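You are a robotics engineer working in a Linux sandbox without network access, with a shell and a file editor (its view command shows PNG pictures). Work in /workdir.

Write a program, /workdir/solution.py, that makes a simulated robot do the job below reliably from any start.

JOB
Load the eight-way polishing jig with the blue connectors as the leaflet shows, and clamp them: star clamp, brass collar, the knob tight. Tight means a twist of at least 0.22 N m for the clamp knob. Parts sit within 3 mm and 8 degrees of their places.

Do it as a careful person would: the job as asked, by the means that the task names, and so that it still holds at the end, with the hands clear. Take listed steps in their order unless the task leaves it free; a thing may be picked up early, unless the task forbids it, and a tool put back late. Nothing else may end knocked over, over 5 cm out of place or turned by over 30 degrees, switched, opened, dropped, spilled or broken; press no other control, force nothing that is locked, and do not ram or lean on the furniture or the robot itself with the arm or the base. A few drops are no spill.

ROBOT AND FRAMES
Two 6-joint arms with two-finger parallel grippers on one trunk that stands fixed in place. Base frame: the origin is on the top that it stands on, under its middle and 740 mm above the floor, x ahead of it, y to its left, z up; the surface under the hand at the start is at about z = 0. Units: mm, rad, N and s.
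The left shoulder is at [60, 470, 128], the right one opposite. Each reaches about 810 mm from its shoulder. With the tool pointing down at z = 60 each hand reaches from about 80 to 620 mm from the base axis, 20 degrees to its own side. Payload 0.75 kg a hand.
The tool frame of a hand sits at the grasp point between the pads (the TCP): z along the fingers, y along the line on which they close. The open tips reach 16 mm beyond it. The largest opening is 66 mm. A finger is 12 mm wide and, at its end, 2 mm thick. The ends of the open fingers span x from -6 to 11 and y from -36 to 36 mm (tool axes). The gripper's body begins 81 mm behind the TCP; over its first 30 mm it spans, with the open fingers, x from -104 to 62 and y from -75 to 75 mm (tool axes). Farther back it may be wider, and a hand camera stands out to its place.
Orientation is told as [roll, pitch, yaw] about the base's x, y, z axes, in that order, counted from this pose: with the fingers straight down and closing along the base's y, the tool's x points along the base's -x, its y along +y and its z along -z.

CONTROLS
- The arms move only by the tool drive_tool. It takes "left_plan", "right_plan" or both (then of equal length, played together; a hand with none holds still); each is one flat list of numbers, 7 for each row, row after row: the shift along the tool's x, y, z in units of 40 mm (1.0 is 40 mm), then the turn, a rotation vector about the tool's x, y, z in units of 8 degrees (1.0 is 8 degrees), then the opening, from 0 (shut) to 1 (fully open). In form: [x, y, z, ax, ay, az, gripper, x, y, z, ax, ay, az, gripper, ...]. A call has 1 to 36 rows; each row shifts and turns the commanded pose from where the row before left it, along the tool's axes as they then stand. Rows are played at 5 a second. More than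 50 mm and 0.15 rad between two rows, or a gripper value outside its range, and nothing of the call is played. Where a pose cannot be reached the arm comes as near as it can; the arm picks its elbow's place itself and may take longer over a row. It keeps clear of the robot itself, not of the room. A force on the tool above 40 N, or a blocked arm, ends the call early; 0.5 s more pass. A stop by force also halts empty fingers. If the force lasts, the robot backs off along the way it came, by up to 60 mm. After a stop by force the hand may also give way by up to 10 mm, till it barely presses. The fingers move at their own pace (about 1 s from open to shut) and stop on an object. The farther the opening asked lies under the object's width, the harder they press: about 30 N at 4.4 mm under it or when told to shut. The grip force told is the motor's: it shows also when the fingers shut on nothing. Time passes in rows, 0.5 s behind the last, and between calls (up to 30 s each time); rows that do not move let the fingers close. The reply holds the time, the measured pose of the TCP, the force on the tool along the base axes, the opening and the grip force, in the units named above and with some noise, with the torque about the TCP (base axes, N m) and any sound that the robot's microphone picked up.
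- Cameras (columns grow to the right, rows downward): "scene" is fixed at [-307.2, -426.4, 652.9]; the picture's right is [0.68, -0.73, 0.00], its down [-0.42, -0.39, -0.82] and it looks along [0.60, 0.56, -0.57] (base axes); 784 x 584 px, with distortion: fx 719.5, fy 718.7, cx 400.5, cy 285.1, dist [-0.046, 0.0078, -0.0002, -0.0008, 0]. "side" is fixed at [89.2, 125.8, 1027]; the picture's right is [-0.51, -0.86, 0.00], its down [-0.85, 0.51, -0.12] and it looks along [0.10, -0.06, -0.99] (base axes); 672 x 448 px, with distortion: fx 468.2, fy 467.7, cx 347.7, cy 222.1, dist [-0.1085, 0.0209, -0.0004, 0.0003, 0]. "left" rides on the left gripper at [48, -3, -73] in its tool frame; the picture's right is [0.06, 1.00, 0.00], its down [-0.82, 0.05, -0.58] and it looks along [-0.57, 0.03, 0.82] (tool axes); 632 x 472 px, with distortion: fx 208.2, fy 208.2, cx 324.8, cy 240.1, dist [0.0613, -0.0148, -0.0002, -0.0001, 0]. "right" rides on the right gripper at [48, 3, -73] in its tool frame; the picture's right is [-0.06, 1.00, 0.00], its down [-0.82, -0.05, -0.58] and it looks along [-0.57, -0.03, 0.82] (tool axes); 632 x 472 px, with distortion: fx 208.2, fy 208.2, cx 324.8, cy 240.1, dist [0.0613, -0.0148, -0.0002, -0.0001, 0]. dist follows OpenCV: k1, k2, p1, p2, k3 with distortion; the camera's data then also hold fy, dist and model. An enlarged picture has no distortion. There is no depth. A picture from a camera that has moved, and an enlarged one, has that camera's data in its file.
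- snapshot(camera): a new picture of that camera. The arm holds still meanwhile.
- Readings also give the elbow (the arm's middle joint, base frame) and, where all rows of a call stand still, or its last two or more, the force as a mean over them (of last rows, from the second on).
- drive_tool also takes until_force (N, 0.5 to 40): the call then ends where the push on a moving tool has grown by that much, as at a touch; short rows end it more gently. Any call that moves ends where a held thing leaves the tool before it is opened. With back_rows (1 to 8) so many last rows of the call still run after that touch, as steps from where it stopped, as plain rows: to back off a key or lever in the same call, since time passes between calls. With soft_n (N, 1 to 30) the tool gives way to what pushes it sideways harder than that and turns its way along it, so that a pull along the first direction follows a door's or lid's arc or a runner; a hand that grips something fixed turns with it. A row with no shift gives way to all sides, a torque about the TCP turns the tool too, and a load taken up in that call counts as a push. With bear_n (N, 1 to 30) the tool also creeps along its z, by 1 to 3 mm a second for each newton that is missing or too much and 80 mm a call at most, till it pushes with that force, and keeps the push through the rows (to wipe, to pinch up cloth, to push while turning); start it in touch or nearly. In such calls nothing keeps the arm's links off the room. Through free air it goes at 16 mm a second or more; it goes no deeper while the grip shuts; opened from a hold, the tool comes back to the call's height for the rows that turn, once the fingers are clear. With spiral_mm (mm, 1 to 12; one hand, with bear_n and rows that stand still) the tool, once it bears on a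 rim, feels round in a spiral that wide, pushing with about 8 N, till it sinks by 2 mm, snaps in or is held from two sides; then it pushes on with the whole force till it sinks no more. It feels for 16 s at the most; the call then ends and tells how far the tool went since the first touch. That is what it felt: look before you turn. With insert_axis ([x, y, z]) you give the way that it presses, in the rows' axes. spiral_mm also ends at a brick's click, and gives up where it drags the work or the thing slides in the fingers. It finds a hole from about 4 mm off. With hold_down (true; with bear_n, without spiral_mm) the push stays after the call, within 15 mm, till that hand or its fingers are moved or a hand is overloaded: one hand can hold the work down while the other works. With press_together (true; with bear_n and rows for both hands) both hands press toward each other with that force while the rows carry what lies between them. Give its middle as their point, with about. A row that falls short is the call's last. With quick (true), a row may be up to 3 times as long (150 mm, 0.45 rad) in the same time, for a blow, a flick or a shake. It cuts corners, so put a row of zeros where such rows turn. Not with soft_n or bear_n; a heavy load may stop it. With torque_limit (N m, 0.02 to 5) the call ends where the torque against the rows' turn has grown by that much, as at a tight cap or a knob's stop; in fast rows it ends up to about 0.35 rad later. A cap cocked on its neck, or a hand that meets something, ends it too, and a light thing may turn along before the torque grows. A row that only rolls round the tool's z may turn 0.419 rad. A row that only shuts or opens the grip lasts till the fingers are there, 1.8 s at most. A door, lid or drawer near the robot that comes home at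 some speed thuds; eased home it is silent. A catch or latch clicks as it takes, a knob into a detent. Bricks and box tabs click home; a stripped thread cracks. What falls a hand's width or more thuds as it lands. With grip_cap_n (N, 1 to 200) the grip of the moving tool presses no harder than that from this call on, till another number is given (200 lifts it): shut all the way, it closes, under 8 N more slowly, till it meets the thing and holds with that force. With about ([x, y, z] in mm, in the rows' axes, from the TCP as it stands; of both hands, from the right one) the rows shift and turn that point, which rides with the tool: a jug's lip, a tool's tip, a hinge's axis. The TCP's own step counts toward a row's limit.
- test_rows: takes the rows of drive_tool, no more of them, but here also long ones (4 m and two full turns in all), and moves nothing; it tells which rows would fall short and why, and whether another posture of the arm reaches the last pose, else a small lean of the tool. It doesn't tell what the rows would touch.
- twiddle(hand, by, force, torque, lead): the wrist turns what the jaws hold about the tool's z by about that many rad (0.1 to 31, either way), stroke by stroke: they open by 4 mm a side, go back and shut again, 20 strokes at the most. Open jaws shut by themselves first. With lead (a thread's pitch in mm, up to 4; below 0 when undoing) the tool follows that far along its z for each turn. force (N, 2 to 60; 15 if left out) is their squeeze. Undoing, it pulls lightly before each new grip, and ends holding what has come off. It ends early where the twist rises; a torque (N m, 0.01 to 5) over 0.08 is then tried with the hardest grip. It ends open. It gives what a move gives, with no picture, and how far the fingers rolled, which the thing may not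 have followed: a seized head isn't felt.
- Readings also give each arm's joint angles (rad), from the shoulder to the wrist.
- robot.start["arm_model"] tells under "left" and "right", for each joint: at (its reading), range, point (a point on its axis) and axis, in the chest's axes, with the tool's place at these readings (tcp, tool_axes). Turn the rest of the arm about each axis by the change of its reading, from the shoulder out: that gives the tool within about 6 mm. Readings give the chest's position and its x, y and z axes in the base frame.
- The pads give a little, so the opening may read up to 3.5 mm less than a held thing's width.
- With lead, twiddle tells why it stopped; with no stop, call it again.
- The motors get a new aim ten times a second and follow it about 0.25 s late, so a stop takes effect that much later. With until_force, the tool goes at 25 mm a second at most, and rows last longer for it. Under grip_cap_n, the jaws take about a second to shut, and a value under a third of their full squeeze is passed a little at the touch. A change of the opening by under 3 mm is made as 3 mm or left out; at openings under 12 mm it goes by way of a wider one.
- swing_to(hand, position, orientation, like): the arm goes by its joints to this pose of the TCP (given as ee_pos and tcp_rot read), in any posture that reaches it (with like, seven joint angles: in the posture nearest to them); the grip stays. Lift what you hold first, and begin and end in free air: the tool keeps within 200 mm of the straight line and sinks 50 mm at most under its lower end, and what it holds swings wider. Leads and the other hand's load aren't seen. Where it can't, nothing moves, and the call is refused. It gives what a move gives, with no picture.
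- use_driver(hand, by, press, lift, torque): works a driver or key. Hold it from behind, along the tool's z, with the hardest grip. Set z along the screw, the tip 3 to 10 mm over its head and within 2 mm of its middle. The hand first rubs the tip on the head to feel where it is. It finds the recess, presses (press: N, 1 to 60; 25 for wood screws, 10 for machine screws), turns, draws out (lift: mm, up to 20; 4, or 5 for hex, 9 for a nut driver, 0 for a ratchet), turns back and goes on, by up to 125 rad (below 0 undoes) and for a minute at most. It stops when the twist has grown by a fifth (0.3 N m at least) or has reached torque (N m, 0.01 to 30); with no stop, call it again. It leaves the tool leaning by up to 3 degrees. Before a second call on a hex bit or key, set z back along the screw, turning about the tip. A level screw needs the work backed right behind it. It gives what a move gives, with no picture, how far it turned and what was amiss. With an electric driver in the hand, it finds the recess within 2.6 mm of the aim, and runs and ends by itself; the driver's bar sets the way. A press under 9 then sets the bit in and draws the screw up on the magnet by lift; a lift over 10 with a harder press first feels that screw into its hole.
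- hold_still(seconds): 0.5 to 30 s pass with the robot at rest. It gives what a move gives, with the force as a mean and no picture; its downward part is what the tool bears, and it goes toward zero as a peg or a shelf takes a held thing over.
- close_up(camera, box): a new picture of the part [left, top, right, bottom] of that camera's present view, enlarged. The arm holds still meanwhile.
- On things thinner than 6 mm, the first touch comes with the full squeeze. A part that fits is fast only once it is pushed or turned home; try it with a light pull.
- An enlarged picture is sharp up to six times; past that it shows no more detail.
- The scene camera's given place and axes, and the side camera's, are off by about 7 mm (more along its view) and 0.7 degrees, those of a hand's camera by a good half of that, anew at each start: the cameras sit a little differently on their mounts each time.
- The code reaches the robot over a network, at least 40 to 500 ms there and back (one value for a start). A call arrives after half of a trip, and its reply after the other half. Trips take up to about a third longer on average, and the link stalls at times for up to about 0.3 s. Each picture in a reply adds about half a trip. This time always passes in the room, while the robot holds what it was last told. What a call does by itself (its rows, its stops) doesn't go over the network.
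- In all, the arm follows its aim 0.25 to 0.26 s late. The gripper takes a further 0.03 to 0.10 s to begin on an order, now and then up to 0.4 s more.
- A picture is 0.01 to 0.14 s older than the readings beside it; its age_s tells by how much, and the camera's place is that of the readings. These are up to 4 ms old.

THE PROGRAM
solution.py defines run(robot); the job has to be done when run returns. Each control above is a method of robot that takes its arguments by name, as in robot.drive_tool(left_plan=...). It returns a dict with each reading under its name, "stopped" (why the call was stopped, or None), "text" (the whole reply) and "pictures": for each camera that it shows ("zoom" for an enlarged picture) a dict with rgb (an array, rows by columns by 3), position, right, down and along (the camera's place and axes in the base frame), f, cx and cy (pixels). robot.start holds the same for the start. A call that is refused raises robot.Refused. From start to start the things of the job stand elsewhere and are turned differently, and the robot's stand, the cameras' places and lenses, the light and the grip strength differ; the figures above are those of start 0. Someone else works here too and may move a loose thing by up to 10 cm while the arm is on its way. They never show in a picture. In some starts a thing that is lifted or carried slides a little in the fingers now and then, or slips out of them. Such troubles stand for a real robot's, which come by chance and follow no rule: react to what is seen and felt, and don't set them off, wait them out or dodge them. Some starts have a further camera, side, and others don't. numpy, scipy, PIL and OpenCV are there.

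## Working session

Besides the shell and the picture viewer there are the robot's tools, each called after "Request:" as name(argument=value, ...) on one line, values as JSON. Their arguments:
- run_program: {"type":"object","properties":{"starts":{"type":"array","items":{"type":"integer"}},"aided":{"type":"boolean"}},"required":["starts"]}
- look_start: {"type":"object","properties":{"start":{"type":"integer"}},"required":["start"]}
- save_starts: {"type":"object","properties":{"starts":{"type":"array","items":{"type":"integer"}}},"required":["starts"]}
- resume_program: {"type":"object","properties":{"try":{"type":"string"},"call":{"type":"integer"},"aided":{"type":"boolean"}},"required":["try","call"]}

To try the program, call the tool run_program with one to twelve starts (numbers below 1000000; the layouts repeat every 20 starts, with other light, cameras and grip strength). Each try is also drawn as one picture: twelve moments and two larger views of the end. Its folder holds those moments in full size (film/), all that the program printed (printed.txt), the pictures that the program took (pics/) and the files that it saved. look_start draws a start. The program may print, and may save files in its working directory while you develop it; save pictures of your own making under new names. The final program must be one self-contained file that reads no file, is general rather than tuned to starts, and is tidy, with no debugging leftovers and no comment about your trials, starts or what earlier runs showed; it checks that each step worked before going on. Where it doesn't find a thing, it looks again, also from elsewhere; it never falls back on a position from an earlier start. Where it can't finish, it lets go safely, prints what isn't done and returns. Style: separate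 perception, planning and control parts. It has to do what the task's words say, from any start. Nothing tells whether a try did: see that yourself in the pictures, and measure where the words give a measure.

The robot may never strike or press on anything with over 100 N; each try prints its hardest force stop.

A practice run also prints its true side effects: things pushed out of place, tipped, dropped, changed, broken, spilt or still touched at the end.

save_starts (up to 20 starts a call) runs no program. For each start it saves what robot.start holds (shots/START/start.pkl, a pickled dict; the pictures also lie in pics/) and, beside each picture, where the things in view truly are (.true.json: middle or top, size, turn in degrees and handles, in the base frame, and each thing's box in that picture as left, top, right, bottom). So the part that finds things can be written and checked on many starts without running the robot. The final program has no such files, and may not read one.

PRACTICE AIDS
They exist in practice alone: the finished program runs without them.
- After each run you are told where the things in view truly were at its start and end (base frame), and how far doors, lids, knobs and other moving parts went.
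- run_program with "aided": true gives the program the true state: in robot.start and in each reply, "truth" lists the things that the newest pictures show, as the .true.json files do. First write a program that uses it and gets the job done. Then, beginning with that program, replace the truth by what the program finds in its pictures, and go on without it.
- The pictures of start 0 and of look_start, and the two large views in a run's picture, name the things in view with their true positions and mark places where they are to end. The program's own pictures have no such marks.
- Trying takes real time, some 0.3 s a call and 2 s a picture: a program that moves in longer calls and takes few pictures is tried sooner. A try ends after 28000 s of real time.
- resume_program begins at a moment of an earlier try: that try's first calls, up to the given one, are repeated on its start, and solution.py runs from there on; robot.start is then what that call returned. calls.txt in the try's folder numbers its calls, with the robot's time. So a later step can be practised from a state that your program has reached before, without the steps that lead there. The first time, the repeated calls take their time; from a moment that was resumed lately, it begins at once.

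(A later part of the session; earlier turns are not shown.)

View /tmp/m.png

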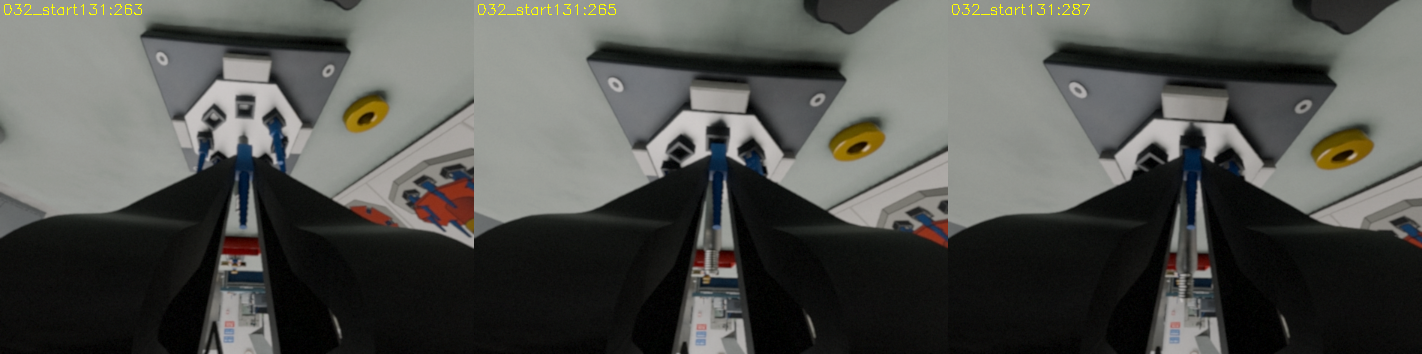

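```bash
cd /workdir && cat src/62_hand.py
```

```text
# ======================================================================================
# Control: what one hand can do, guided by its camera
# ======================================================================================

class Hand:
    def __init__(self, robot, name, bench):
        self.name, self.bench = name, bench
        self.arm = Arm(robot, name, bench.calibration)
        self.eye = Eye(self.arm)
        self.side = 1 if name == "left" else -1
        self.parked = False

    # ---------------------------------------------------------------- moving

    def at_cruise(self, tool):
        lowest = [[0, 0, FINGER_TIP]]
        if self.eye.held:
            lowest = np.vstack([lowest] + [apply(self.eye.held.T, solid.corners) for solid in self.eye.held.kind.shape])
        return up(max(CRUISE - apply(tool, lowest)[:, 2].min(), 0)) @ tool

    def go(self, target, exact=False):
        """Goes to a pose by way of a height at which nothing is in the way."""
        self.parked = False
        self.arm.travel(self.at_cruise(self.arm.tool), self.at_cruise(target), target, exact=exact)

    def park(self):
        if not self.parked:
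            self.go(flat_pose(260, 480 * self.side) @ grip_pose(205, np.pi))
            self.parked = True

    def align(self, see, goal, tolerance):
        """Moves the tool to the pose `goal` in the frame that `see` finds, and returns that frame."""
        point = self.eye.held.T[:3, 3] if self.eye.held else [0, 0, FINGER_TIP]
        for tries, allowed in enumerate((1, 1, 1, 1.2, 1.5, 2, 2.5), 1):
            frame = see()
            target, tool = frame @ goal, self.arm.tool
            miss = apply(target, point) - apply(tool, point)
            skew = norm(turn_of(tool[:3, :3].T @ target[:3, :3]))
            trace("align", miss, turn_of(tool[:3, :3].T @ target[:3, :3]) / DEG)
            if max(norm(miss[:2]) / tolerance, abs(miss[2]) / 6, skew / (1.3 * DEG)) < allowed:
                return frame
            self.arm.settle(target, 1 / min(tries, 3))
        raise Setback(f"the {self.name} hand does not come to rest at its place")

    # ---------------------------------------------------------------- seeing

    def see_fixture(self, name, reach=0.04):
        for width in (reach, 0.15):
            frame = self.eye.shoot().sight(name, self.bench.fixtures[name], self.bench.load(name), width)
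            if frame is not None:
                return frame
        raise Setback(f"the {name} is not seen")

    def see_loose(self, kind, roughly=False):
        guess, slack = self.bench.loose[kind], 8 if roughly else 3
        shot = self.eye.shoot_at(guess[:3, 3], kind.radius + 25) if roughly else self.eye.shoot()
        fit = shot.identify(kind, guess, roughly, slack=(slack, slack, 1.2))
        trace("loose", kind.name, roughly, fit.support, fit.count, six_of(fit.T))
        if fit.support < 0.4:
            self.bench.missing[kind] = self.bench.loose.pop(kind)
            raise Setback(f"the {kind.name} is no longer where it was")
        self.bench.loose[kind] = flat_pose(*fit.T[:3, 3], yaw_of(fit.T))
        return self.bench.loose[kind]

    def stands_in(self, holder, frame):
        shot = self.eye.shoot_at(apply(frame @ holder.T, [0, 0, 25]), 45)
        others = [Solid(apply(inverse(holder.T), solid.corners))
                  for solid in self.bench.fixtures[holder.fixture].shape + self.bench.load(holder.fixture, holder)]
        fit = shot.confirm(CONNECTOR, frame @ holder.T, doubt_of([1, 1.2, 0.5], 0.02), others)
        trace("stands", fit.support, fit.count, fit.T[:3, 3], turn_of(fit.T[:3, :3]) / DEG, shot.content(frame @ holder.T))
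        return fit.support > 0.3

    def height_on_post(self, kind):
        """How far over its place on the post the part is seen, or None."""
        seat = self.see_fixture("jig") @ up(SEATS[kind])
        post = [Solid(drum(4, kind.height, max(POST_TOP - SEATS[kind], kind.height + 0.1), count=12))]
        fit = self.eye.shoot_at(seat[:3, 3], kind.radius + 15).identify(kind, seat, kind is KNOB, 0.003, (0.7, 0.7, 3), post)
        offset = six_of(inverse(seat) @ fit.T)
        trace("sits", kind.name, fit.support, fit.count, offset[:3], offset[3:] / DEG)
        return offset[2] if fit.support > 0.4 else None

    def star_turn(self):
        """How far the star clamp on the post is turned against the jig's base; 0 if it is not seen."""
        seat = self.see_fixture("jig") @ up(SEATS[STAR])
        above = [Solid(drum(KNOB.radius, STAR.height, SEATS[KNOB] + KNOB.height - SEATS[STAR]))]
        fit = self.eye.shoot_at(seat[:3, 3], STAR.radius + 15).confirm(STAR, seat, doubt_of(1, [0.005, 0.005, 0.06]), above)
        trace("star turn", fit.support, fit.count, yaw_of(fit.T) / DEG, fit.T[:3, 3], self.arm.reading("wrist_torque"), self.arm.joints[5] / DEG)
        return yaw_of(fit.T) if fit.support > 0.4 else 0.0

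    def check_hold(self, look=True):
        held = self.eye.held
        if self.arm.width < held.kind.width - 5:
            self.eye.held = None
            self.bench.missing[held.kind] = self.arm.tool @ held.T
            raise Setback(f"the {held.kind.name} is not in the {self.name} hand")
        if look and not self.eye.see_held():
            raise Setback(f"the {held.kind.name} is not seen in the {self.name} hand")

    def check_not_turned(self):
        held = self.eye.held
        before = held.T
        self.check_hold()
        if abs(six_of(inverse(before) @ held.T)[5]) > 2.5 * DEG:
            raise Setback(f"the {held.kind.name} has turned in the fingers")

    # ---------------------------------------------------------------- taking and letting go

    def check_around(self, kind, place, grip):
        """Makes sure that the open fingers have got down around the part."""
        miss = apply(inverse(place), apply(self.arm.tool @ inverse(grip), [0, 0, 0]))
        trace("around", kind.name, miss)
        if np.abs(miss).max() > 4.5:
            raise Setback(f"the {self.name} hand did not get down around the {kind.name}")

    def close_on(self, kind, place):
        T = inverse(self.arm.tool) @ place
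        T[1, 3] = 0
        self.eye.held = Held(kind, T)
        self.arm.grip(0)
        self.arm.lift(28)
        self.check_hold()

    def let_go(self, opening, rise):
        self.arm.relax()
        self.eye.held = None
        self.arm.grip(opening)
        self.arm.lift(rise)

    def back_off(self):
        """Takes the strain off the arm and rises clear. A part stays in the hand unless it is fast on the post."""
        arm, held = self.arm, self.eye.held
        arm.relax()
        if held and held.kind not in self.bench.stacked and arm.width < held.kind.width - 5:
            self.bench.missing[held.kind], self.eye.held = arm.tool @ held.T, None
        elif held and held.kind in self.bench.stacked:
            self.eye.held = None
        if not self.eye.held:
            arm.grip(min(max(arm.opening, arm.width + 8), FULL_OPENING))
        rise = (self.at_cruise(arm.tool) - arm.tool)[2, 3]
        if rise > 10:
            arm.lift(rise)

    def take_connector(self, holder, lean):
        grip = grip_pose(CONNECTOR.grip, 0, lean)
        T = holder_grip(self.bench, self.bench.obstacles(), self.name, holder, grip)[1]

        def see():
            return self.see_fixture(holder.fixture) @ T

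        self.arm.opening = 17
        self.go(self.bench.calibration.place(holder.fixture) @ T @ up(50) @ grip, exact=True)
        place = self.align(see, up(50) @ grip, 1.5)
        if self.eye.shoot().content(place) != "blue":
            holder.content = None
            raise Setback("a blue connector is no longer in its slot")
        self.arm.lower(place @ up(16) @ grip, 6)
        self.arm.lower(self.align(see, up(16) @ grip, 1.0) @ grip)
        place = see()
        self.check_around(CONNECTOR, place, grip)
        holder.content = None
        self.close_on(CONNECTOR, place)

    def choose_grip(self, kind, opening):
        place = self.bench.loose[kind]
        for cost, grip in table_grips(self.bench, self.bench.obstacles(kind), self.name, kind, place, opening)[:20]:
            if cost < UNREACHABLE and self.arm.can_reach(place @ grip):
                trace("grip", kind.name, cost, yaw_of(place @ grip) / DEG, np.arcsin(grip[2, 0]) / DEG)
                return grip
        raise Setback(f"the {self.name} hand finds no grip on the {kind.name}")

    def take_loose(self, kind):
        bench, opening = self.bench, kind.width + 20
        self.arm.opening = FULL_OPENING
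        self.go(bench.loose[kind] @ up(90) @ self.choose_grip(kind, opening))
        place = self.see_loose(kind, roughly=True)
        grip = self.choose_grip(kind, opening)
        hover = up(kind.height + 16 - kind.grip) @ grip
        self.arm.opening = opening
        self.arm.travel(place @ up(90) @ grip, place @ hover, exact=True)
        self.arm.lower(self.align(lambda: self.see_loose(kind), hover, 1.2) @ grip)
        place = self.see_loose(kind)
        self.check_around(kind, place, grip)
        del bench.loose[kind]
        self.close_on(kind, place)

    # ---------------------------------------------------------------- setting parts in

    def bring_over(self, see, expected, high, low, tolerance):
        """Brings the held part from high up to just over the place that `see` finds, however it slides in the fingers."""
        held = self.eye.held
        self.go(expected @ up(high) @ inverse(held.T), exact=True)
        self.check_hold()
        place = self.align(see, up(high) @ inverse(held.T), 2.0)
        self.arm.lower(place @ up(low) @ inverse(held.T), 6)
        for _ in range(3):
            before = held.T
            self.align(see, up(low) @ inverse(before), tolerance)
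            self.check_hold()
            slide = six_of(inverse(before) @ held.T)
            if norm(slide[:2]) < 1.5 * tolerance and norm(slide[3:]) < 4 * DEG:
                held.T = before @ nudge(slide / 2)
                return
        raise Setback(f"the {held.kind.name} keeps sliding in the fingers")

    def height_over(self, place):
        self.check_hold(look=False)
        offset = six_of(inverse(place) @ self.arm.tool @ self.eye.held.T)
        trace("foot", offset[:3], offset[3:] / DEG, self.arm.reading("force"))
        return offset[2]

    def sink(self, see, height):
        """Lets the held part down by about this height until it sits. Where it is caught, the hand presses a little
        harder, and then feels round."""
        remedies = [{"force": 8}, {"spiral_mm": 4}]
        stuck = False
        while height > (3.5 if remedies else 5.5):
            if not stuck:
                self.arm.press(int(np.clip(height / 2.4 + 6, 6, 34)))
            elif remedies:
                self.arm.press(4, **remedies.pop(0))
            else:
                raise Setback(f"the {self.eye.held.kind.name} sticks {height:.0f} mm over its place")
            before, height = height, self.height_over(see())
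            stuck = before - height < 2
            if stuck and self.eye.held.kind is STAR:
                self.check_not_turned()

    def put_connector(self, holder):
        bench = self.bench
        T = holder_grip(bench, bench.obstacles(), self.name, holder, inverse(self.eye.held.T))[1]

        def see():
            return self.see_fixture(holder.fixture) @ T

        self.bring_over(see, bench.calibration.place(holder.fixture) @ T, 50, 14, 1.0)
        self.sink(see, 14)
        holder.content = "blue"
        self.let_go(13, 45)
        if not self.stands_in(holder, self.see_fixture(holder.fixture)):
            holder.content = None
            raise Setback("a connector does not stand in its place")

    def put_on_table(self, hands):
        """Sets the held part down where these hands can reach it."""
        bench, held = self.bench, self.eye.held
        obstacles, opening = bench.obstacles(), held.kind.width + 14
        points, options = hand_points(opening), []
        for rank, spot in enumerate(free_spots(bench, obstacles, hands, held.kind, self.arm.tool)):
            retake = max(table_grips(bench, obstacles, hand, held.kind, spot, opening)[0][0] for hand in hands)
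            for yaw in np.arange(0, 6.28, 30 * DEG):
                place = spot @ flat_pose(0, 0, 0, yaw)
                tool = place @ inverse(held.T)
                cost = strain(self.arm.kinematics, tool) + obstacles.intrusion(apply(up(3) @ tool, points))
                options.append((cost + retake + 0.3 * rank, place))
        cost, place = min(options, key=lambda option: option[0], default=(UNREACHABLE, None))
        if cost >= UNREACHABLE:
            raise Setback(f"there is no free place for the {held.kind.name}")
        self.go(place @ up(35) @ inverse(held.T))
        self.check_hold()
        self.arm.travel(place @ up(14) @ inverse(held.T), exact=True)
        self.arm.press(14)
        self.check_hold(look=False)
        place = self.arm.tool @ held.T
        trace("set down", place[:3, 3])
        if place[2, 3] > 8:
            bench.unknown = np.maximum(bench.unknown, bench.relief([(held.kind.shape, place)], 15))
            raise Setback(f"the place for the {held.kind.name} is not free")
        self.let_go(opening, held.kind.height + 20)
        bench.loose[held.kind] = flat_pose(*place[:2, 3], 0, yaw_of(place))

    def set_aside(self):
        if self.eye.held:
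            self.put_on_table({self.name})

    def set_on_post(self, height, joint=0.0):
        """Lets the held part down on the post to this height, with the last joint near this angle."""
        bench, held = self.bench, self.eye.held
        jig, step = bench.calibration.place("jig"), STAR.period if held.kind is STAR else 5 * DEG

        def awkwardness(yaw):
            q = self.arm.kinematics.posture(jig @ flat_pose(0, 0, POST_TOP, yaw) @ inverse(held.T))
            return UNREACHABLE if q is None else abs(q[5] - joint)

        seat = flat_pose(0, 0, height, min(np.arange(0, 6.28, step), key=awkwardness))

        def see():
            return self.see_fixture("jig") @ seat

        self.bring_over(see, jig @ seat, POST_TOP + 26 - height, POST_TOP + 6 - height, 0.9)
        self.sink(see, POST_TOP + 6 - height)
        bench.stacked.append(held.kind)

    def put_on_post(self):
        kind = self.eye.held.kind
        self.set_on_post(SEATS[kind])
        self.let_go(kind.width + 15, POST_TOP + 20 - SEATS[kind])

    # ---------------------------------------------------------------- the knob

    def start_knob(self):
        """Sets the knob on the thread and gives it its first turn."""
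        self.set_on_post(POST_TOP, -STROKE / 2 * self.arm.kinematics.clockwise)
        self.arm.roll(STROKE, 0.15, torque_limit=0.2)
        trace("first stroke", self.arm.reply["stopped"], self.arm.reading("force"))
        self.arm.relax()

    def knob_grip(self, jig):
        """The tool's pose on the knob, as it is turned now."""
        return jig @ grip_pose(SEATS[KNOB] + KNOB.grip + 1, yaw_of(inverse(jig) @ self.arm.tool), 0, 0)

    def reach_for_knob(self):
        self.arm.opening = KNOB.width + 13
        jig = self.bench.calibration.place("jig")
        self.go(jig @ grip_pose(CRUISE + 5, np.pi, 0, 0), exact=True)
        grip = inverse(jig) @ self.knob_grip(jig)
        self.arm.lower(self.align(lambda: self.see_fixture("jig"), up(30) @ grip, 1.5) @ grip)

    def new_grip(self):
        """Lets go of the knob, turns back and takes it anew, centred on the post."""
        arm = self.arm
        arm.grip(KNOB.width + 13)
        self.eye.held = None
        arm.roll(-STROKE / 2 - arm.rolled, 0.4, 1)
        for _ in range(3):
            target = self.knob_grip(self.see_fixture("jig"))
            miss = (target - arm.tool)[:3, 3]
            trace("regrip", miss, turn_of(arm.tool[:3, :3].T @ target[:3, :3]) / DEG)
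            if norm(miss[:2]) < 1.5 and abs(miss[2]) < 3:
                break
            arm.settle(target)
        arm.grip(0)
        if abs(arm.width - KNOB.width) > 3:
            raise Setback("the knob is not between the fingers")

    def ease_back(self):
        """The twist takes the loaded jig along within the play of its nest. Turns it back to the middle, with far
        less torque than would undo the knob."""
        self.arm.relax()
        for _ in range(5):
            if self.star_turn() > -0.7 * DEG:
                break
            self.arm.roll(-0.016, 0.016, 2)

    def tighten_knob(self):
        """Turns the knob down, stroke by stroke, until it takes the twist, and lets go; returns the twist reached."""
        arm, friction = self.arm, []
        if not self.eye.held:
            self.reach_for_knob()
        for _ in range(12):
            self.new_grip()
            arm.roll(0.15, 0.15, 1)
            if arm.roll(STROKE - 0.15, 0.18, torque_limit=0.15):
                friction.append(arm.twist())
                trace("stroke", friction[-1], arm.reading("force"))
                continue
            trace("stroke ended", arm.reply["stopped"], arm.joints[5])
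            stop = arm.rolled
            while arm.rolled < min(stop + 1.0, STROKE / 2 + 0.3):
                arm.roll(0.03, 0.03, 2)
                twist = arm.twist() - (np.median(friction) if friction else WRIST_FRICTION)
                trace("twist", twist, arm.joints[5])
                if twist > KNOB_TWIST:
                    self.ease_back()
                    self.let_go(KNOB.width + 15, 45)
                    return twist
        raise Setback("the knob does not get tight")
```

```bash
cd /workdir && cat src/70_job.py src/32_fit.py
```

```text
# ======================================================================================
# The job
# ======================================================================================

# Where a hand looks down from: x, y toward its own side, and how far it leans.
SURVEY = [(320, 240, 22 * DEG), (300, 240, 0.0), (215, 240, 0.0), (130, 240, 0.0)]
SECOND_SURVEY = [(300, 130, 22 * DEG), (260, 130, 0.0), (175, 130, 0.0), (175, 330, -12 * DEG), (260, 380, 0.0),
                 (300, 380, 22 * DEG)]


class GiveUp(Exception):
    """The job cannot be finished."""


class Job:
    def __init__(self, robot):
        self.robot = robot
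        chest = pose(robot.start["chest position"], np.array(robot.start["chest axes"]).T)
        calibration = Calibration({name: Kinematics(robot.start["arm_model"][name], chest) for name in ("right", "left")})
        self.bench = Bench(calibration)
        self.hands = {name: Hand(robot, name, self.bench) for name in calibration.arms}
        self.at_work, self.target = "right", None
        self.steps = [("finding the things", self.survey), ("loading the connectors", self.load_connectors),
                      ("putting on the star clamp", self.stack, STAR), ("putting on the collar", self.stack, COLLAR),
                      ("screwing the knob tight", self.clamp)]

    def hand(self, name):
        """This hand, with the other one out of its way."""
        for other in self.hands.values():
            if other.name != name:
                other.park()
        self.at_work = name
        return self.hands[name]

    def working(self):
        return self.hands[self.at_work]

    # ---------------------------------------------------------------- finding things

    def look_round(self, places):
        shots = []
        for name in self.hands:
            hand = self.hand(name)
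            hand.arm.opening = FULL_OPENING
            for x, y, lean in places:
                hand.go(flat_pose(x, y * hand.side + 20) @ grip_pose(285, np.pi, lean))
                if hand.eye.mount_support < 0.95:
                    hand.eye.find_mount()
                shots.append(hand.eye.shoot())
            places = places[::-1]
        return shots

    @staticmethod
    def candidates(shots, top_views, kind, swing=0.01):
        """Where the shots show things of this kind: (score, place, shot), the clearest first."""
        spots = sorted(((score, k, place) for k, top in enumerate(top_views) for score, place in top.spots(kind)),
                       key=lambda spot: -spot[0])
        fits = [(score, shots[k].identify(kind, place, swing=swing), shots[k]) for score, k, place in spots[:8] if score > 0.4]
        found = [(score * fit.support, flat_pose(*fit.T[:2, 3], 0, yaw_of(fit.T)), shot) for score, fit, shot in fits]
        trace("candidates", kind.name, [(round(float(f[0]), 2), f[1][:2, 3].round().tolist()) for f in sorted(found, key=lambda f: -f[0])[:4]])
        return sorted((candidate for candidate in found if candidate[0] > 0.38), key=lambda candidate: -candidate[0])

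    def find_fixtures(self, shots):
        bench = self.bench
        if "jig" not in bench.fixtures:
            found = self.candidates(shots, [shot.top_view() for shot in shots], JIG, swing=0.04)
            if not found:
                return
            _, place, first = found[0]
            bench.add_fixture("jig", JIG, flat_pose(*place[:2, 3], 0, wrap(yaw_of(place), JIG.period)),
                              [socket_pose(index) for index in range(8)])
            for shot in sorted(shots, key=lambda shot: shot is not first):
                shot.sight("jig", JIG, reach=0.15)
        for _, place, shot in self.candidates(shots, [shot.top_view() for shot in shots], RACK):
            known = [norm((bench.calibration.place(name) - place)[:2, 3]) < 100 for name in bench.fixtures]
            contents = [shot.content(place @ slot_pose(index)) for index in range(5)]
            if not any(known) and "blue" in contents:
                name = f"rack {len(bench.fixtures)}"
                bench.add_fixture(name, RACK, flat_pose(*place[:2, 3], 0, wrap(yaw_of(place), RACK.period)),
                                  [slot_pose(index) for index in range(5)])
                for holder in bench.holders[-5:]:
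                    holder.content = "other"
                shot.sight(name, RACK, bench.load(name), 0.05)

    def inspect(self, hand, name, facing):
        """Looks at a fixture from close above; returns what its holders seem to hold."""
        hand.arm.opening = FULL_OPENING
        hand.go(self.bench.calibration.place(name) @ grip_pose(135, facing) @ pose([-15, 0, 0]))
        frame, shot = hand.see_fixture(name, 0.08), hand.eye.shoot()
        contents = {holder: shot.content(frame @ holder.T) for holder in self.bench.holders if holder.fixture == name}
        trace("contents", name, list(contents.values()))
        return contents

    def take_stock(self, rack, facing=np.pi):
        hand = self.hand(self.bench.side_of(rack))
        for slot, content in self.inspect(hand, rack, facing * hand.side).items():
            slot.content = content

    def survey(self):
        bench, shots = self.bench, []
        for places in (SURVEY, SECOND_SURVEY):
            shots += self.look_round(places)
            self.find_fixtures(shots)
            if len(bench.fixtures) >= 3:
                break
        if "jig" not in bench.fixtures:
            raise GiveUp("the jig is not found")
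        for name in ("left", "right"):
            hand = self.hand(name)
            for facing in (135 * DEG, 45 * DEG):
                self.inspect(hand, "jig", facing * hand.side)
            for rack in bench.racks:
                if bench.side_of(rack) == name:
                    self.take_stock(rack)
        top_views = [shot.top_view() for shot in shots]
        for kind in SEATS:
            found = self.candidates(shots, top_views, kind)
            if found:
                bench.loose[kind] = found[0][1]
        bench.note_unknown(top_views)

    def find_loose(self, kind):
        """Looks for a loose part around where it was last, then all over the table."""
        bench = self.bench
        if kind in bench.missing:
            x, y = bench.missing.pop(kind)[:2, 3]
            hand = self.hand("left" if y > 0 else "right")
            hand.arm.opening = FULL_OPENING
            shots = []
            for ahead in (15, 100, -70):
                lean = 22 * DEG if x + ahead > 370 else 0.0
                hand.go(flat_pose(np.clip(x + ahead, 130, 320), np.clip(y, -330, 400)) @ grip_pose(285, np.pi, lean))
                shots.append(hand.eye.shoot())
                found = self.candidates(shots, [shot.top_view() for shot in shots], kind)
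                if found and (found[0][0] > 0.55 or len(shots) == 3):
                    bench.loose[kind] = found[0][1]
                    return
        for places in (SURVEY, SECOND_SURVEY):
            shots = self.look_round(places)
            found = self.candidates(shots, [shot.top_view() for shot in shots], kind)
            if found:
                bench.loose[kind] = found[0][1]
                return
        raise GiveUp(f"the {kind.name} is not found")

    # ---------------------------------------------------------------- the steps

    def holding(self):
        return next((hand for hand in self.hands.values() if hand.eye.held), None)

    def next_move(self):
        """Plans the next connector's move; where none is left, the racks are looked at again from other sides."""
        for facing in (None, np.pi, 135 * DEG, 90 * DEG):
            if facing:
                for rack in self.bench.racks:
                    self.take_stock(rack, facing)
            plan = plan_connector(self.bench)
            if plan:
                return plan
        raise GiveUp("no blue connector is found within reach")

    def load_connector(self):
        """Fills the next socket, or brings a connector nearer to it."""
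        if not self.holding():
            name, lean, source, self.target = self.next_move()
            trace("plan", name, lean / DEG, source.fixture, self.bench.place(source)[:2, 3], self.bench.holders.index(self.target))
            self.hand(name).take_connector(source, lean)
        hand = self.holding()
        hand.put_connector(destination(self.bench, hand.name, inverse(hand.eye.held.T), self.target))

    def post_hands(self):
        """The hands that reach the post from straight above, the better one first."""
        at_post = self.bench.calibration.place("jig") @ grip_pose(POST_TOP + STAR.grip + 8, np.pi)
        strains = {name: strain(hand.arm.kinematics, at_post) for name, hand in self.hands.items()}
        names = [name for name in sorted(strains, key=strains.get) if strains[name] < UNREACHABLE]
        if not names:
            raise GiveUp("the post is out of reach")
        return names

    def fetch(self, kind):
        """Gets a loose part upright into a hand that reaches the post, by way of the table if need be."""
        bench, post_hands = self.bench, self.post_hands()
        for _ in range(4):
            hand = self.holding()
            if hand and hand.name in post_hands and hand.eye.held.upright:
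                return hand
            if hand:
                hand.put_on_table({hand.name, hand.name if hand.name in post_hands else post_hands[0]})
            if kind not in bench.loose:
                self.find_loose(kind)
            obstacles = bench.obstacles(kind)
            costs = {name: table_grips(bench, obstacles, name, kind, bench.loose[kind], kind.width + 20)[0][0]
                     + 15 * (name not in post_hands) for name in self.hands}
            trace("fetch", kind.name, costs, post_hands)
            if min(costs.values()) >= UNREACHABLE:
                raise GiveUp(f"the {kind.name} is out of reach")
            self.hand(min(costs, key=costs.get)).take_loose(kind)
        raise Setback(f"the {kind.name} does not get upright into a hand")

    def confirm_on_post(self, hand, kind, leeway=4):
        """Looks, from several sides if need be, whether the part sits at its place. One that is not on the post
        at all has to be found anew."""
        jig, heights = self.bench.calibration.place("jig"), []
        for facing in (None, 135 * DEG, 45 * DEG, np.pi):
            if facing:
                hand.go(jig @ grip_pose(150, facing * hand.side))
            heights.append(hand.height_on_post(kind))
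            if heights[-1] is not None and abs(heights[-1]) < leeway:
                return
        if heights.count(None) < len(heights):
            raise GiveUp(f"the {kind.name} is not down at its place on the post")
        self.bench.stacked.remove(kind)
        self.bench.missing[kind] = jig
        raise Setback(f"the {kind.name} is not on the post")

    def stack(self, kind):
        if kind not in self.bench.stacked:
            self.fetch(kind).put_on_post()
        self.confirm_on_post(self.working(), kind)

    def clamp(self):
        if KNOB in self.bench.stacked:
            self.confirm_on_post(self.working(), KNOB, leeway=12)
        else:
            self.fetch(KNOB).start_knob()
        twist = self.working().tighten_knob()
        self.confirm_on_post(self.working(), KNOB)
        print(f"The knob took a twist of {twist:.2f} N m.")

    def load_connectors(self):
        for _ in range(30):
            if all(socket.content for socket in self.bench.sockets) and self.persist(self.confirm_sockets):
                return
            self.persist(self.load_connector)
        raise GiveUp("the connectors do not stay in their sockets")

    def confirm_sockets(self):
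        """Looks, from several sides if need be, whether a blue connector stands in every socket."""
        hand, doubtful = self.hand(self.post_hands()[0]), self.bench.sockets
        for facing in (135, 45, 180, 90):
            contents = self.inspect(hand, "jig", facing * DEG * hand.side)
            doubtful = [socket for socket in doubtful if contents[socket] != "blue"]
            if not doubtful:
                return True
        for socket in doubtful:
            socket.content = None
        return False

    def persist(self, step, *arguments):
        """Does a step, and after a setback backs off and does it anew."""
        for attempt in range(6):
            try:
                if attempt:
                    self.working().back_off()
                return step(*arguments)
            except (Setback, self.robot.Refused) as trouble:
                print(f"Setback: {trouble}")
        raise GiveUp("a step failed again and again")

    def do(self):
        while self.steps:
            self.persist(*self.steps[0][1:])
            del self.steps[0]

    def withdraw(self):
        """Sets down what is still held and takes the hands away."""
        for hand in sorted(self.hands.values(), key=lambda hand: hand is not self.working()):
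            for step in (hand.back_off, hand.set_aside, hand.park):
                try:
                    if not hand.parked:
                        step()
                except (Setback, self.robot.Refused) as trouble:
                    print(f"Setback: {trouble}")


def run(robot):
    job = Job(robot)
    try:
        job.do()
        print("Done: eight connectors loaded; star clamp, collar and knob on; the knob tight.")
    except (GiveUp, ArithmeticError, LookupError, ValueError) as reason:
        print(f"Stopped: {reason}. Not done: {'; '.join(step[0] for step in job.steps)}.")
    job.withdraw()


class Outline:
    """Points along the visible outline of a model, as a camera would see it at the pose T (model to camera).

    `screens` lists other (solids, pose, margin) that may hide it."""

    def __init__(self, view, solids, T, screens=(), spacing=4.0):
        eye = inverse(T)[:3, 3]
        ends = [solid.outline(eye) if solid.tone else np.zeros((0, 2, 3)) for solid in solids]
        owner = np.repeat(np.arange(len(solids)), [len(e) for e in ends])
        ends = np.concatenate(ends)
        depth = np.maximum(apply(T, ends.mean(1))[:, 2], 20)
        along = ends[:, 1] - ends[:, 0]
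        sight = ends.mean(1) - eye
        seen_length = np.linalg.norm(np.cross(along, sight), axis=1) / np.linalg.norm(sight, axis=1)
        counts = np.minimum(seen_length * view.focal[0] / depth / spacing + 0.7, 150).astype(int)
        edge = np.repeat(np.arange(len(ends)), counts)
        share = (np.arange(len(edge)) - np.repeat(np.cumsum(counts) - counts, counts) + 0.5) / counts[edge]
        points = ends[edge, 0] + along[edge] * share[:, None]
        in_camera = apply(T, points)
        keep = (in_camera[:, 2] > 15) & view.inside(view.project(in_camera), 5)
        points, edge = points[keep], edge[keep]
        owner = owner[edge]
        outward = np.cross(along[edge], points - eye)
        outward *= np.sign(((points - np.array([solid.middle for solid in solids])[owner]) * outward).sum(1))[:, None]
        outward /= np.linalg.norm(outward, axis=1, keepdims=True) + 1e-12
        beside = eye + 3 * (points - eye + outward * (2 * depth[edge] / view.focal[0])[:, None])
        bodies = np.array([str(solid.body) for solid in solids])[owner]
        keep = np.ones(len(points), bool)
        for k, solid in enumerate(solids):
            keep &= ~(solid.hides(eye, points, -0.05) & (owner != k))
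            if solid.body:
                keep &= ~(solid.hides(eye, beside) & (owner != k) & (bodies == solid.body))
        for others, other_pose, margin in screens:
            into = inverse(other_pose) @ T
            for solid in others:
                keep &= ~solid.hides(apply(into, eye), apply(into, points), margin)
        self.view, self.points, self.owner = view, points[keep], owner[keep]
        self.tones = np.array([str(solid.tone) for solid in solids])[self.owner]
        self.weights = np.array([solid.weight for solid in solids])[self.owner]
        self.pixels = view.project(apply(T, self.points))
        tangent = view.project(apply(T, self.points + 0.01 * along[edge[keep]])) - self.pixels
        normal = np.c_[-tangent[:, 1], tangent[:, 0]] / (np.linalg.norm(tangent, axis=1, keepdims=True) + 1e-12)
        away = view.project(apply(T, self.points + 0.1 * outward[keep])) - self.pixels
        self.normals = normal * np.sign((away * normal).sum(1))[:, None]

    def find_edges(self, T, reach):
        """The nearest clear edge across each point, within reach (pixels): its pixels and its strength (0 to 1)."""
        pixels = self.view.project(apply(T, self.points))
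        found, strength = pixels.copy(), np.zeros(len(pixels))
        steps = np.arange(-np.ceil(reach) - 1.5, np.ceil(reach) + 1.6, 0.5)
        offsets = steps[2:-2]
        for tone in set(self.tones):
            chosen = self.tones == tone
            normals = self.normals[chosen]
            lines = pixels[chosen, None] + steps[None, :, None] * normals[:, None]
            tangent = normals[:, None, ::-1] * [-1, 1]
            profile = sum(sample(self.view.channel(tone), lines + k * tangent) for k in (-1.3, 0, 1.3)) / 3
            fall = (profile[:, :-4] - profile[:, 4:]) / 2
            inner = fall[:, 1:-1]
            peaks = np.where((inner >= fall[:, :-2]) & (inner >= fall[:, 2:]) & (inner > 0), inner, 0)
            best = np.argmax(np.sqrt(peaks) * np.exp(-0.7 * (offsets[1:-1] / reach) ** 2), 1)
            row = np.arange(len(best))
            a, b, c = fall[row, best], fall[row, best + 1], fall[row, best + 2]
            shift = np.clip(0.5 * (a - c) / np.minimum(a - 2 * b + c, -1e-6), -1, 1)
            found[chosen] += (offsets[best + 1] + 0.5 * shift)[:, None] * normals
            strength[chosen] = np.clip((peaks[row, best] - 2.0) / 5.0, 0, 1)
        return found, strength

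    def best_shift(self, reach):
        """The shift of the whole outline in the picture (pixels) at which it meets most edges."""
        step = max(1.0, reach / 22)
        grid = np.arange(-reach, reach + 0.1, step)
        shifts = np.stack(np.meshgrid(grid, grid), -1).reshape(-1, 2)
        score = np.zeros(len(shifts))
        thinned = np.arange(len(self.points)) % (1 + len(self.points) // 300) == 0
        for tone in set(self.tones[thinned]):
            chosen = thinned & (self.tones == tone)
            image = cv2.GaussianBlur(self.view.channel(tone), (0, 0), 1.2 * step)
            slope = np.dstack([cv2.Sobel(image, cv2.CV_32F, 1, 0), cv2.Sobel(image, cv2.CV_32F, 0, 1)]) * step / 8
            fall = -(sample(slope, self.pixels[chosen, None] + shifts[None]) * self.normals[chosen, None]).sum(-1)
            score += np.clip(fall, -1.5, 5).sum(0)
        return shifts[np.argmax(score)]


class Fit:
    """A model's pose in the camera; `support` is the share of its outline that lies on edges, `count` the number
    of such points, `ends` the same share for its upper and its lower end in the picture."""

    def __init__(self, T, support=0.0, count=0, ends=0.0, covariance=None):
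        self.T, self.support, self.count, self.ends, self.covariance = T, support, count, ends, covariance


def fit_outline(view, solids, guess, doubt, reaches, screens=(), start=None, swell=0.0):
    """Moves the model from the guess until its outline lies on the edges of the view.

    doubt is the guess's covariance in the model's frame; reaches are the search widths (rad), round by round;
    swell is by how many pixels the whole outline may show too wide or too narrow."""
    scale = np.linalg.cholesky(doubt)
    x = np.zeros(7)
    if start is not None:
        x[:6] = np.linalg.solve(scale, six_of(inverse(guess) @ start))

    def placed(x):
        return guess @ nudge(scale @ x[:6])

    for reach in reaches:
        outline = Outline(view, solids, placed(x), screens)
        if len(outline.points) < 12:
            return Fit(guess)
        width = max(reach * view.focal[0], 2.0)
        edges, strength = outline.find_edges(placed(x), width)
        noise = max(width / 5, 0.3 + view.focal[0] / 3000)

        def misses(x):
            pixels = view.project(apply(placed(x), outline.points))
            return (((pixels - edges) * outline.normals).sum(1) + swell * x[6]) / noise

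        miss = misses(x)
        J = np.column_stack([(misses(x + 1e-3 * unit) - miss) / 1e-3 for unit in np.eye(7)])
        for _ in range(8):
            trust = 0.3 * strength * outline.weights / (1 + miss ** 2 / 2) ** 2
            H = (J.T * trust) @ J + np.eye(7)
            x = x - np.linalg.solve(H, (J.T * trust) @ miss + x)
            miss = misses(x)
    on_edge = (np.abs(miss) < 2) & (strength > 0.2)
    ends = [on_edge[end].sum() / max(end.sum(), 1) for end in (outline.normals[:, 1] < -0.6, outline.normals[:, 1] > 0.6)]
    return Fit(placed(x), on_edge.mean(), int(on_edge.sum()), np.mean(ends), scale @ np.linalg.inv(H)[:6, :6] @ scale.T)


def swing_onto(view, solids, guess, reach, screens=()):
    """The guess, swung about the camera by up to reach (rad) to where its outline meets most edges."""
    outline = Outline(view, solids, guess, screens)
    if len(outline.points) < 8:
        return guess
    middle = outline.pixels.mean(0)
    before, after = view.rays([middle, middle + outline.best_shift(reach * view.focal[0])])
    return pose(rotation=turn(np.cross(before, after) / norm(before) / norm(after))) @ guess
```

```bash
cd /workdir && cat replay.py && cat src/20_parts.py && cat src/30_view.py && cat src/52_calib.py
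```

```text
"""Replays a logged run through the current src (same calls assumed) up to a call number; returns the Job."""
import sys,numpy as np
from dev import *
np.set_printoptions(linewidth=200,suppress=True,precision=2)
class Stop(BaseException): pass
class Replay:
    class Refused(Exception): pass
    def __init__(s,run,stop):
        s.start,s.log=load_log(run); s.n=0; s.stop=stop; s.t=0
    def __getattr__(s,name):
        def call(**kw):
            if s.n>=min(s.stop,len(s.log)): raise Stop()
            n,k,r=s.log[s.n]; s.n+=1
            if n!=name: print('DIVERGES at',s.n,n,name); raise Stop()
            return r
        return call
def replay(run,stop,verbose=False,source=None):
    g={}
    if source: exec(compile(open(source).read().split('\nimport pickle, traceback')[0],source,'exec'),g)
    else: g=load_src()
    R=Replay(run,stop)
    g['trace']=(lambda *a:print('#%d'%R.n,*a)) if verbose else (lambda *a:None)
    job=g['Job'](R)
    try: job.do()
    except Stop: pass
    g.pop("run"); return g,job,R


# ======================================================================================
# The shapes of the things and of the fingers, each in its own frame (origin under its middle)
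# ======================================================================================

SOCKET_RING = 36.0
SOCKET_FLOOR, SOCKET_TOP = 21.8, 30.5
POST_SHOULDER, POST_TOP = 86.0, 100.0
RACK_FLOOR, RACK_SLOT_TOP, RACK_PITCH = 10.0, 17.0, 32.0
BODY_HEIGHT, CONNECTOR_HEIGHT = 22.3, 52.0
STAR_PLATE, STAR_HEIGHT, COLLAR_HEIGHT, KNOB_HEIGHT = 3.8, 34.0, 12.0, 20.0
FINGER_TIP, FINGER_MIDDLE, FULL_OPENING = 16.0, 3.5, 66.0


def slab(width, depth, bottom, top, bevel):
    full = rectangle(width, depth)
    return stack((full, bottom), (full, top - bevel), (rectangle(width - 2 * bevel, depth - 2 * bevel), top))


def socket_pose(index):
    """Where a connector's foot sits in the jig; its x points outward."""
    return flat_pose(0, 0, SOCKET_FLOOR, index * 45 * DEG) @ flat_pose(SOCKET_RING, 0)


def slot_pose(index):
    return flat_pose(0, RACK_PITCH * (index - 2), RACK_FLOOR)


def grip_pose(height, facing=0.0, lean=0.0, middle=FINGER_MIDDLE):
    """The tool's pose with its fingertips so high over a point. Its camera lies in the direction `facing`,
    and it leans that way by `lean`."""
    return (flat_pose(0, 0, height, facing) @ pose(rotation=turn([0, lean, 0]) @ np.diag([1.0, -1.0, -1.0]))
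            @ pose([-middle, 0, -FINGER_TIP]))


def connector_shape(T=np.eye(4), tone="blue", weight=1.0):
    boot = stack((polygon(3.35, 12), BODY_HEIGHT), (polygon(1.4, 12), CONNECTOR_HEIGHT))
    return [Solid(apply(T, box(7.1, 8.9, 0, BODY_HEIGHT)), tone, weight, "connector"),
            Solid(apply(T, boot), tone, weight / 2, "connector")]


def jig_shape():
    rim = polygon(51.8 / np.cos(22.5 * DEG), 8, 22.5 * DEG)
    solids = [Solid(slab(139.7, 139.7, 0.25, 12, 1.25), "dark"),
              Solid(stack((rim, SOCKET_FLOOR - 0.3), (rim, SOCKET_FLOOR)), "light", 0.7),
              Solid(stack((rim * 0.995, 12), (rim * 0.995, SOCKET_FLOOR - 0.3))),
              Solid(drum(6, SOCKET_FLOOR, POST_SHOULDER, count=12)),
              Solid(drum(4, POST_SHOULDER, POST_TOP, count=12))]
    for k in range(4):
        side = flat_pose(0, 0, 0, k * 90 * DEG)
        solids.append(Solid(apply(side @ flat_pose(59.1, 0), slab(11.95, 32.1, 11.7, 20.1, 0.6)), "light"))
        solids.append(Solid(apply(side @ flat_pose(59.05, 59.05), drum(3.85, 12, 12.5, count=12)), "light"))
    for k in range(8):
        solids.append(Solid(apply(socket_pose(k), box(14.0, 15.65, 0, SOCKET_TOP - SOCKET_FLOOR)), "dark"))
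    return solids


def rack_shape(shaded=False):
    """With its sides in the shade, only the rack's top stands out."""
    solids = [Solid(slab(34.4, 188.6, 0, RACK_FLOOR, 0.5), "light")]
    if shaded:
        solids = [Solid(box(34, 188.2, RACK_FLOOR - 0.4, RACK_FLOOR), "light"), Solid(box(33.8, 188, 0, RACK_FLOOR - 0.4))]
    for end in (-1, 1):
        solids.append(Solid(apply(flat_pose(0, 85.65 * end), drum(3.85, RACK_FLOOR, RACK_FLOOR + 0.5, count=12)), "dark"))
    for k in range(5):
        solids.append(Solid(apply(slot_pose(k), box(14.0, 16.0, 0, RACK_SLOT_TOP - RACK_FLOOR))))
    return solids


def star_shape():
    def slot_corner(index, radius, side):
        return about_z(index * 45 * DEG)[:2, :2] @ [radius, 3.5 * side]

    sections = [np.array([slot_corner(k, 31.6, side) for k in range(8) for side in (-1, 1)])]
    sections += [np.array([slot_corner(k + step, radius, side) for radius in (31.6, 46.0)
                           for step, side in ((0, 1), (1, -1))]) for k in range(8)]
    pieces = [stack((section, 0), (section, STAR_PLATE)) for section in sections]
    return [Solid(piece, "red", body="star") for piece in pieces + [drum(13.5, STAR_PLATE, STAR_HEIGHT, 0.5)]]


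def collar_shape(glaring=False):
    """Where its top mirrors a lamp, that shows white instead of yellow."""
    if not glaring:
        return [Solid(drum(16, 0, COLLAR_HEIGHT, 0.8, 32), "brass")]
    return [Solid(drum(16, 0, COLLAR_HEIGHT - 1, 0.8, 32), "brass", body="collar"),
            Solid(drum(15.6, COLLAR_HEIGHT - 1, COLLAR_HEIGHT, count=32), "light", body="collar")]


def knob_shape():
    lobes = [apply(flat_pose(0, 0, 0, k * 60 * DEG) @ flat_pose(11.95, 0), drum(6.55, 5, KNOB_HEIGHT, 0.6, 12))
             for k in range(6)]
    return [Solid(piece, "dark", body="knob") for piece in lobes + [drum(16.1, 5, KNOB_HEIGHT, 0.6), drum(9, 0, 5)]]


def finger_shape(opening):
    """Both fingers in the tool's frame. Only their straight ends have an outline."""
    def section(z, side):
        share = (FINGER_TIP - z) / 40
        xs, ys = (-1.5 - 14.5 * share, 8.5 + 7.84 * share), (4.06 * share, 1.66 + 18.1 * share)
        return np.array([[x, side * (opening / 2 + y)] for x in xs for y in ys]), z

    solids = []
    for side in (-1, 1):
        knee = np.array([[x, side * (opening / 2 + y)] for x in (-24, 22) for y in (3, 32)])
        solids.append(Solid(stack(section(FINGER_TIP, side), section(-9, side)), "dark", body="finger"))
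        solids.append(Solid(stack(section(-9, side), section(-24, side), (knee, -42), (knee, -80)), body="finger"))
    return solids


class Kind:
    """A kind of thing. Seen from above it fills `outline` in the top view's `layer`; turned by `period` it looks the
    same. A loose part is `width` wide where it is held, with the fingertips `grip` over its foot. `looks` are its
    shape and other ways in which it may show."""

    def __init__(self, name, shape, layer, outline, period, width=0.0, grip=0.0, looks=()):
        self.name, self.shape, self.layer, self.outline, self.period = name, shape, layer, outline, period
        self.width, self.grip, self.looks = width, grip, [shape, *looks]
        self.radius = np.linalg.norm(outline, axis=1).max()
        self.height = max(solid.corners[:, 2].max() for solid in shape)


JIG = Kind("jig", jig_shape(), "filled", rectangle(140, 140), 90 * DEG)
RACK = Kind("rack", rack_shape(), "filled", rectangle(34, 188), 180 * DEG, looks=[rack_shape(shaded=True)])
CONNECTOR = Kind("blue connector", connector_shape(), "blue", rectangle(7, 9), 180 * DEG, 8.0, 13.3)
STAR = Kind("star clamp", star_shape(), "red", polygon(45), 45 * DEG, 27.0, 18.0)
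COLLAR = Kind("brass collar", collar_shape(), "brass", polygon(16), 0.0, 30.5, 3.0, [collar_shape(glaring=True)])
KNOB = Kind("clamp knob", knob_shape(), "dark", polygon(18), 60 * DEG, 35.0, 7.0)


# ======================================================================================
# Perception: pictures, and fitting the outline of a model to them
# ======================================================================================

class View:
    """One picture with its lens. `told` is the camera's pose as the robot gives it."""

    def __init__(self, picture):
        self.rgb = np.asarray(picture["rgb"], np.float32)
        self.height, self.width = self.rgb.shape[:2]
        self.focal = np.array([picture["f"], picture.get("fy") or picture["f"]], float)
        self.centre = np.array([picture["cx"], picture["cy"]], float)
        dist = picture.get("dist")
        self.dist = np.zeros(5) if dist is None else np.asarray(dist, float)
        axes = np.column_stack([picture["right"], picture["down"], picture["along"]])
        self.told = pose(picture["position"], Rotation.from_matrix(axes).as_matrix())
        self.channels = {}

    def project(self, points):
        """Pixels of points given in the camera's axes."""
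        depth = np.maximum(points[:, 2], 1e-3)
        x, y = np.clip(points[:, 0] / depth, -9, 9), np.clip(points[:, 1] / depth, -9, 9)
        k1, k2, p1, p2, k3 = self.dist
        r2 = np.minimum(x * x + y * y, 4.0)
        gain = 1 + r2 * (k1 + r2 * (k2 + r2 * k3))
        u = x * gain + 2 * p1 * x * y + p2 * (r2 + 2 * x * x)
        v = y * gain + p1 * (r2 + 2 * y * y) + 2 * p2 * x * y
        return np.c_[u, v] * self.focal + self.centre

    def rays(self, pixels):
        """Directions, in the camera's axes and of depth 1, through these pixels."""
        pixels = np.asarray(pixels, float).reshape(-1, 2)
        rays = np.c_[(pixels - self.centre) / self.focal, np.ones(len(pixels))]
        for _ in range(8):
            rays[:, :2] += (pixels - self.project(rays)) / self.focal
        return rays

    def inside(self, pixels, border=2.0):
        return ((pixels[:, 0] > border) & (pixels[:, 0] < self.width - 1 - border)
                & (pixels[:, 1] > border) & (pixels[:, 1] < self.height - 1 - border))

    def channel(self, tone):
        """A picture in which things of this tone are bright."""
        if tone not in self.channels:
            r, g, b = cv2.split(cv2.GaussianBlur(self.rgb, (0, 0), 0.6))
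            grey = (r + g + b) / 3
            self.channels[tone] = {
                "light": lambda: grey,
                "dark": lambda: -grey,
                "blue": lambda: 2.5 * (b - r),
                "red": lambda: 160 * (r - g) / (grey + 50),
                "brass": lambda: 200 * (np.minimum(r, 1.25 * g - 0.25 * r) - b) / (grey + 50),
            }[tone]()
        return self.channels[tone]


def sample(image, pixels):
    pixels = np.asarray(pixels, np.float32)
    rows = pixels.reshape(len(pixels), -1, 2)
    values = cv2.remap(image, rows[..., 0], rows[..., 1], cv2.INTER_LINEAR, borderMode=cv2.BORDER_REPLICATE)
    return values.reshape(pixels.shape[:-1] + image.shape[2:])


class Calibration:
    """A Kalman filter for how far the arms truly stand from their readings, and for the places of the fixed things.

    An arm's error is an offset of each joint, a sag of shoulder and elbow with their reach, and an offset of the tool."""

    ARM_DOUBT = np.array([0.008, 0.012, 0.012, 0.03, 0.03, 0.05, 0.006, 0.006, 1, 1, 1, 0.006, 0.006, 0.006])

    def __init__(self, arms):
        self.arms = arms
        self.state, self.covariance, self.part = np.zeros(0), np.zeros((0, 0)), {}
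        for hand in arms:
            self.add(hand, np.zeros(len(self.ARM_DOUBT)), self.ARM_DOUBT)

    def add(self, name, values, doubts):
        self.part[name] = slice(len(self.state), len(self.state) + len(values))
        self.state = np.r_[self.state, values]
        self.covariance = block_diag(self.covariance, np.diag(np.square(doubts)))

    def add_thing(self, name, place):
        self.add(name, [place[0, 3], place[1, 3], yaw_of(place)], [30, 30, 0.15])

    def place(self, name, state=None):
        x, y, yaw = (self.state if state is None else state)[self.part[name]]
        return flat_pose(x, y, 0, yaw)

    def tool(self, hand, q, state=None):
        """The tool's true pose at these joint readings."""
        error = (self.state if state is None else state)[self.part[hand]]
        joints = self.arms[hand].chain(q)[1]
        sag = error[6:8] * np.linalg.norm(joints[4, :2] - joints[1:3, :2], axis=1) / 400
        return self.arms[hand].forward(q + error[:6] + np.r_[0, sag, 0, 0, 0]) @ nudge(error[8:])

    def joints(self, hand, target, q):
        """The joint readings, near q, at which the tool truly stands at the target; None if there are none."""
        for _ in range(3):
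            q = self.arms[hand].solve(target @ inverse(self.tool(hand, q)) @ self.arms[hand].forward(q), q)
            if q is None:
                break
        return q

    def expect(self, hand, q, name):
        """A fixed thing's pose in the tool's frame, its covariance and its derivative by the state."""
        def seen(state):
            return inverse(self.tool(hand, q, state)) @ self.place(name, state)

        T = seen(self.state)
        J = np.zeros((6, len(self.state)))
        for i in np.r_[self.part[hand], self.part[name]]:
            J[:, i] = six_of(inverse(T) @ seen(self.state + 1e-5 * np.eye(len(self.state))[i])) / 1e-5
        return T, J @ self.covariance @ J.T + doubt_of(0.5, 0.003, inverse(T)), J

    def correct(self, hand, q, name, measured, doubt):
        """Takes in a sighting: the thing's pose in the tool's frame."""
        T, expected_doubt, J = self.expect(hand, q, name)
        miss, weight = six_of(inverse(T) @ measured), np.linalg.inv(expected_doubt + doubt)
        gain = self.covariance @ J.T @ weight
        self.state = self.state + gain @ miss
        self.covariance = self.covariance - gain @ J @ self.covariance
        self.covariance = (self.covariance + self.covariance.T) / 2
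```

```bash
cd /workdir && grep -h "^.*sight" runs/032_start131/trace.txt | awk '{print}' | tail -42
```

```text
377.1 #246 sight jig 0.69 296 [-0.03  0.15  0.47]
386.9 #250 sight rack 2 0.63 113 [ 0.08 -0.46  1.18]
389.7 #253 sight rack 2 0.68 138 [0.35 0.04 1.07]
391.9 #255 sight rack 2 0.71 141 [ 0.97 -0.42  1.29]
403.7 #261 sight jig 0.58 244 [-0.44 -0.06  0.4 ]
406.3 #263 sight jig 0.57 245 [-0.32  0.36  0.01]
409.1 #265 sight jig 0.44 166 [-0.4   0.6  -0.74]
409.1 #266 sight jig 0.45 170 [-0.36  0.54 -0.67]
418.1 #271 sight jig 0.58 251 [-0.43  0.36  0.07]
421.2 #273 sight jig 0.47 176 [-0.86 -0.32  0.07]
423.6 #275 sight jig 0.46 182 [-0.3  -0.15  0.15]
426.0 #277 sight jig 0.46 182 [-0.5   0.46 -0.62]
428.4 #279 sight jig 0.45 179 [-0.1  -0.81  0.9 ]
430.7 #281 sight jig 0.47 176 [-0.19 -0.62  0.89]
433.1 #283 sight jig 0.45 175 [-0.27  0.26  0.31]
433.1 #284 sight jig 0.45 177 [-0.25  0.23  0.39]
437.5 #287 sight jig 0.40 148 [-0.61 -0.54  0.49]
437.5 #288 sight jig 0.42 154 [-0.62 -0.54  0.55]
447.0 #293 sight jig 0.60 271 [-0.18  0.21  0.09]
450.1 #295 sight jig 0.61 258 [-0.47  0.1  -0.16]
452.8 #297 sight jig 0.49 193 [-0.57 -0.46  0.83]
455.2 #299 sight jig 0.49 193 [-0.7  -0.29  0.1 ]
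457.6 #301 sight jig 0.48 188 [-0.29 -0.46  0.24]
461.6 #304 sight jig 0.41 153 [-1.04  0.26 -0.2 ]
461.6 #305 sight jig 0.41 152 [-1.07  0.27 -0.15]
470.8 #310 sight jig 0.60 254 [-0.13  0.1   0.01]
473.6 #312 sight jig 0.46 178 [-0.51  0.1  -0.1 ]
476.1 #314 sight jig 0.49 187 [-0.57  0.34 -0.41]
478.5 #316 sight jig 0.44 164 [-0.84 -0.   -0.16]
478.5 #317 sight jig 0.45 167 [-0.82 -0.03 -0.09]
487.7 #322 sight jig 0.60 269 [-0.26 -0.1   0.29]
490.8 #324 sight jig 0.47 183 [-0.23  0.16  0.29]
493.4 #326 sight jig 0.47 184 [-0.77 -0.39  0.48]
495.8 #328 sight jig 0.46 183 [-0.12  0.41 -0.18]
499.2 #331 sight jig 0.41 154 [-0.53 -0.11 -0.53]
499.2 #332 sight jig 0.41 154 [-0.54 -0.09 -0.51]
508.6 #337 sight jig 0.57 248 [-0.63  0.22 -0.12]
511.5 #339 sight jig 0.46 180 [-1.29  0.05 -0.56]
514.0 #341 sight jig 0.46 183 [-0.03 -0.14  0.27]
516.4 #343 sight jig 0.47 185 [-0.64 -0.09 -0.33]
519.8 #346 sight jig 0.41 156 [-0.41 -0.28  0.35]
519.8 #347 sight jig 0.41 153 [-0.41 -0.27  0.39]
```

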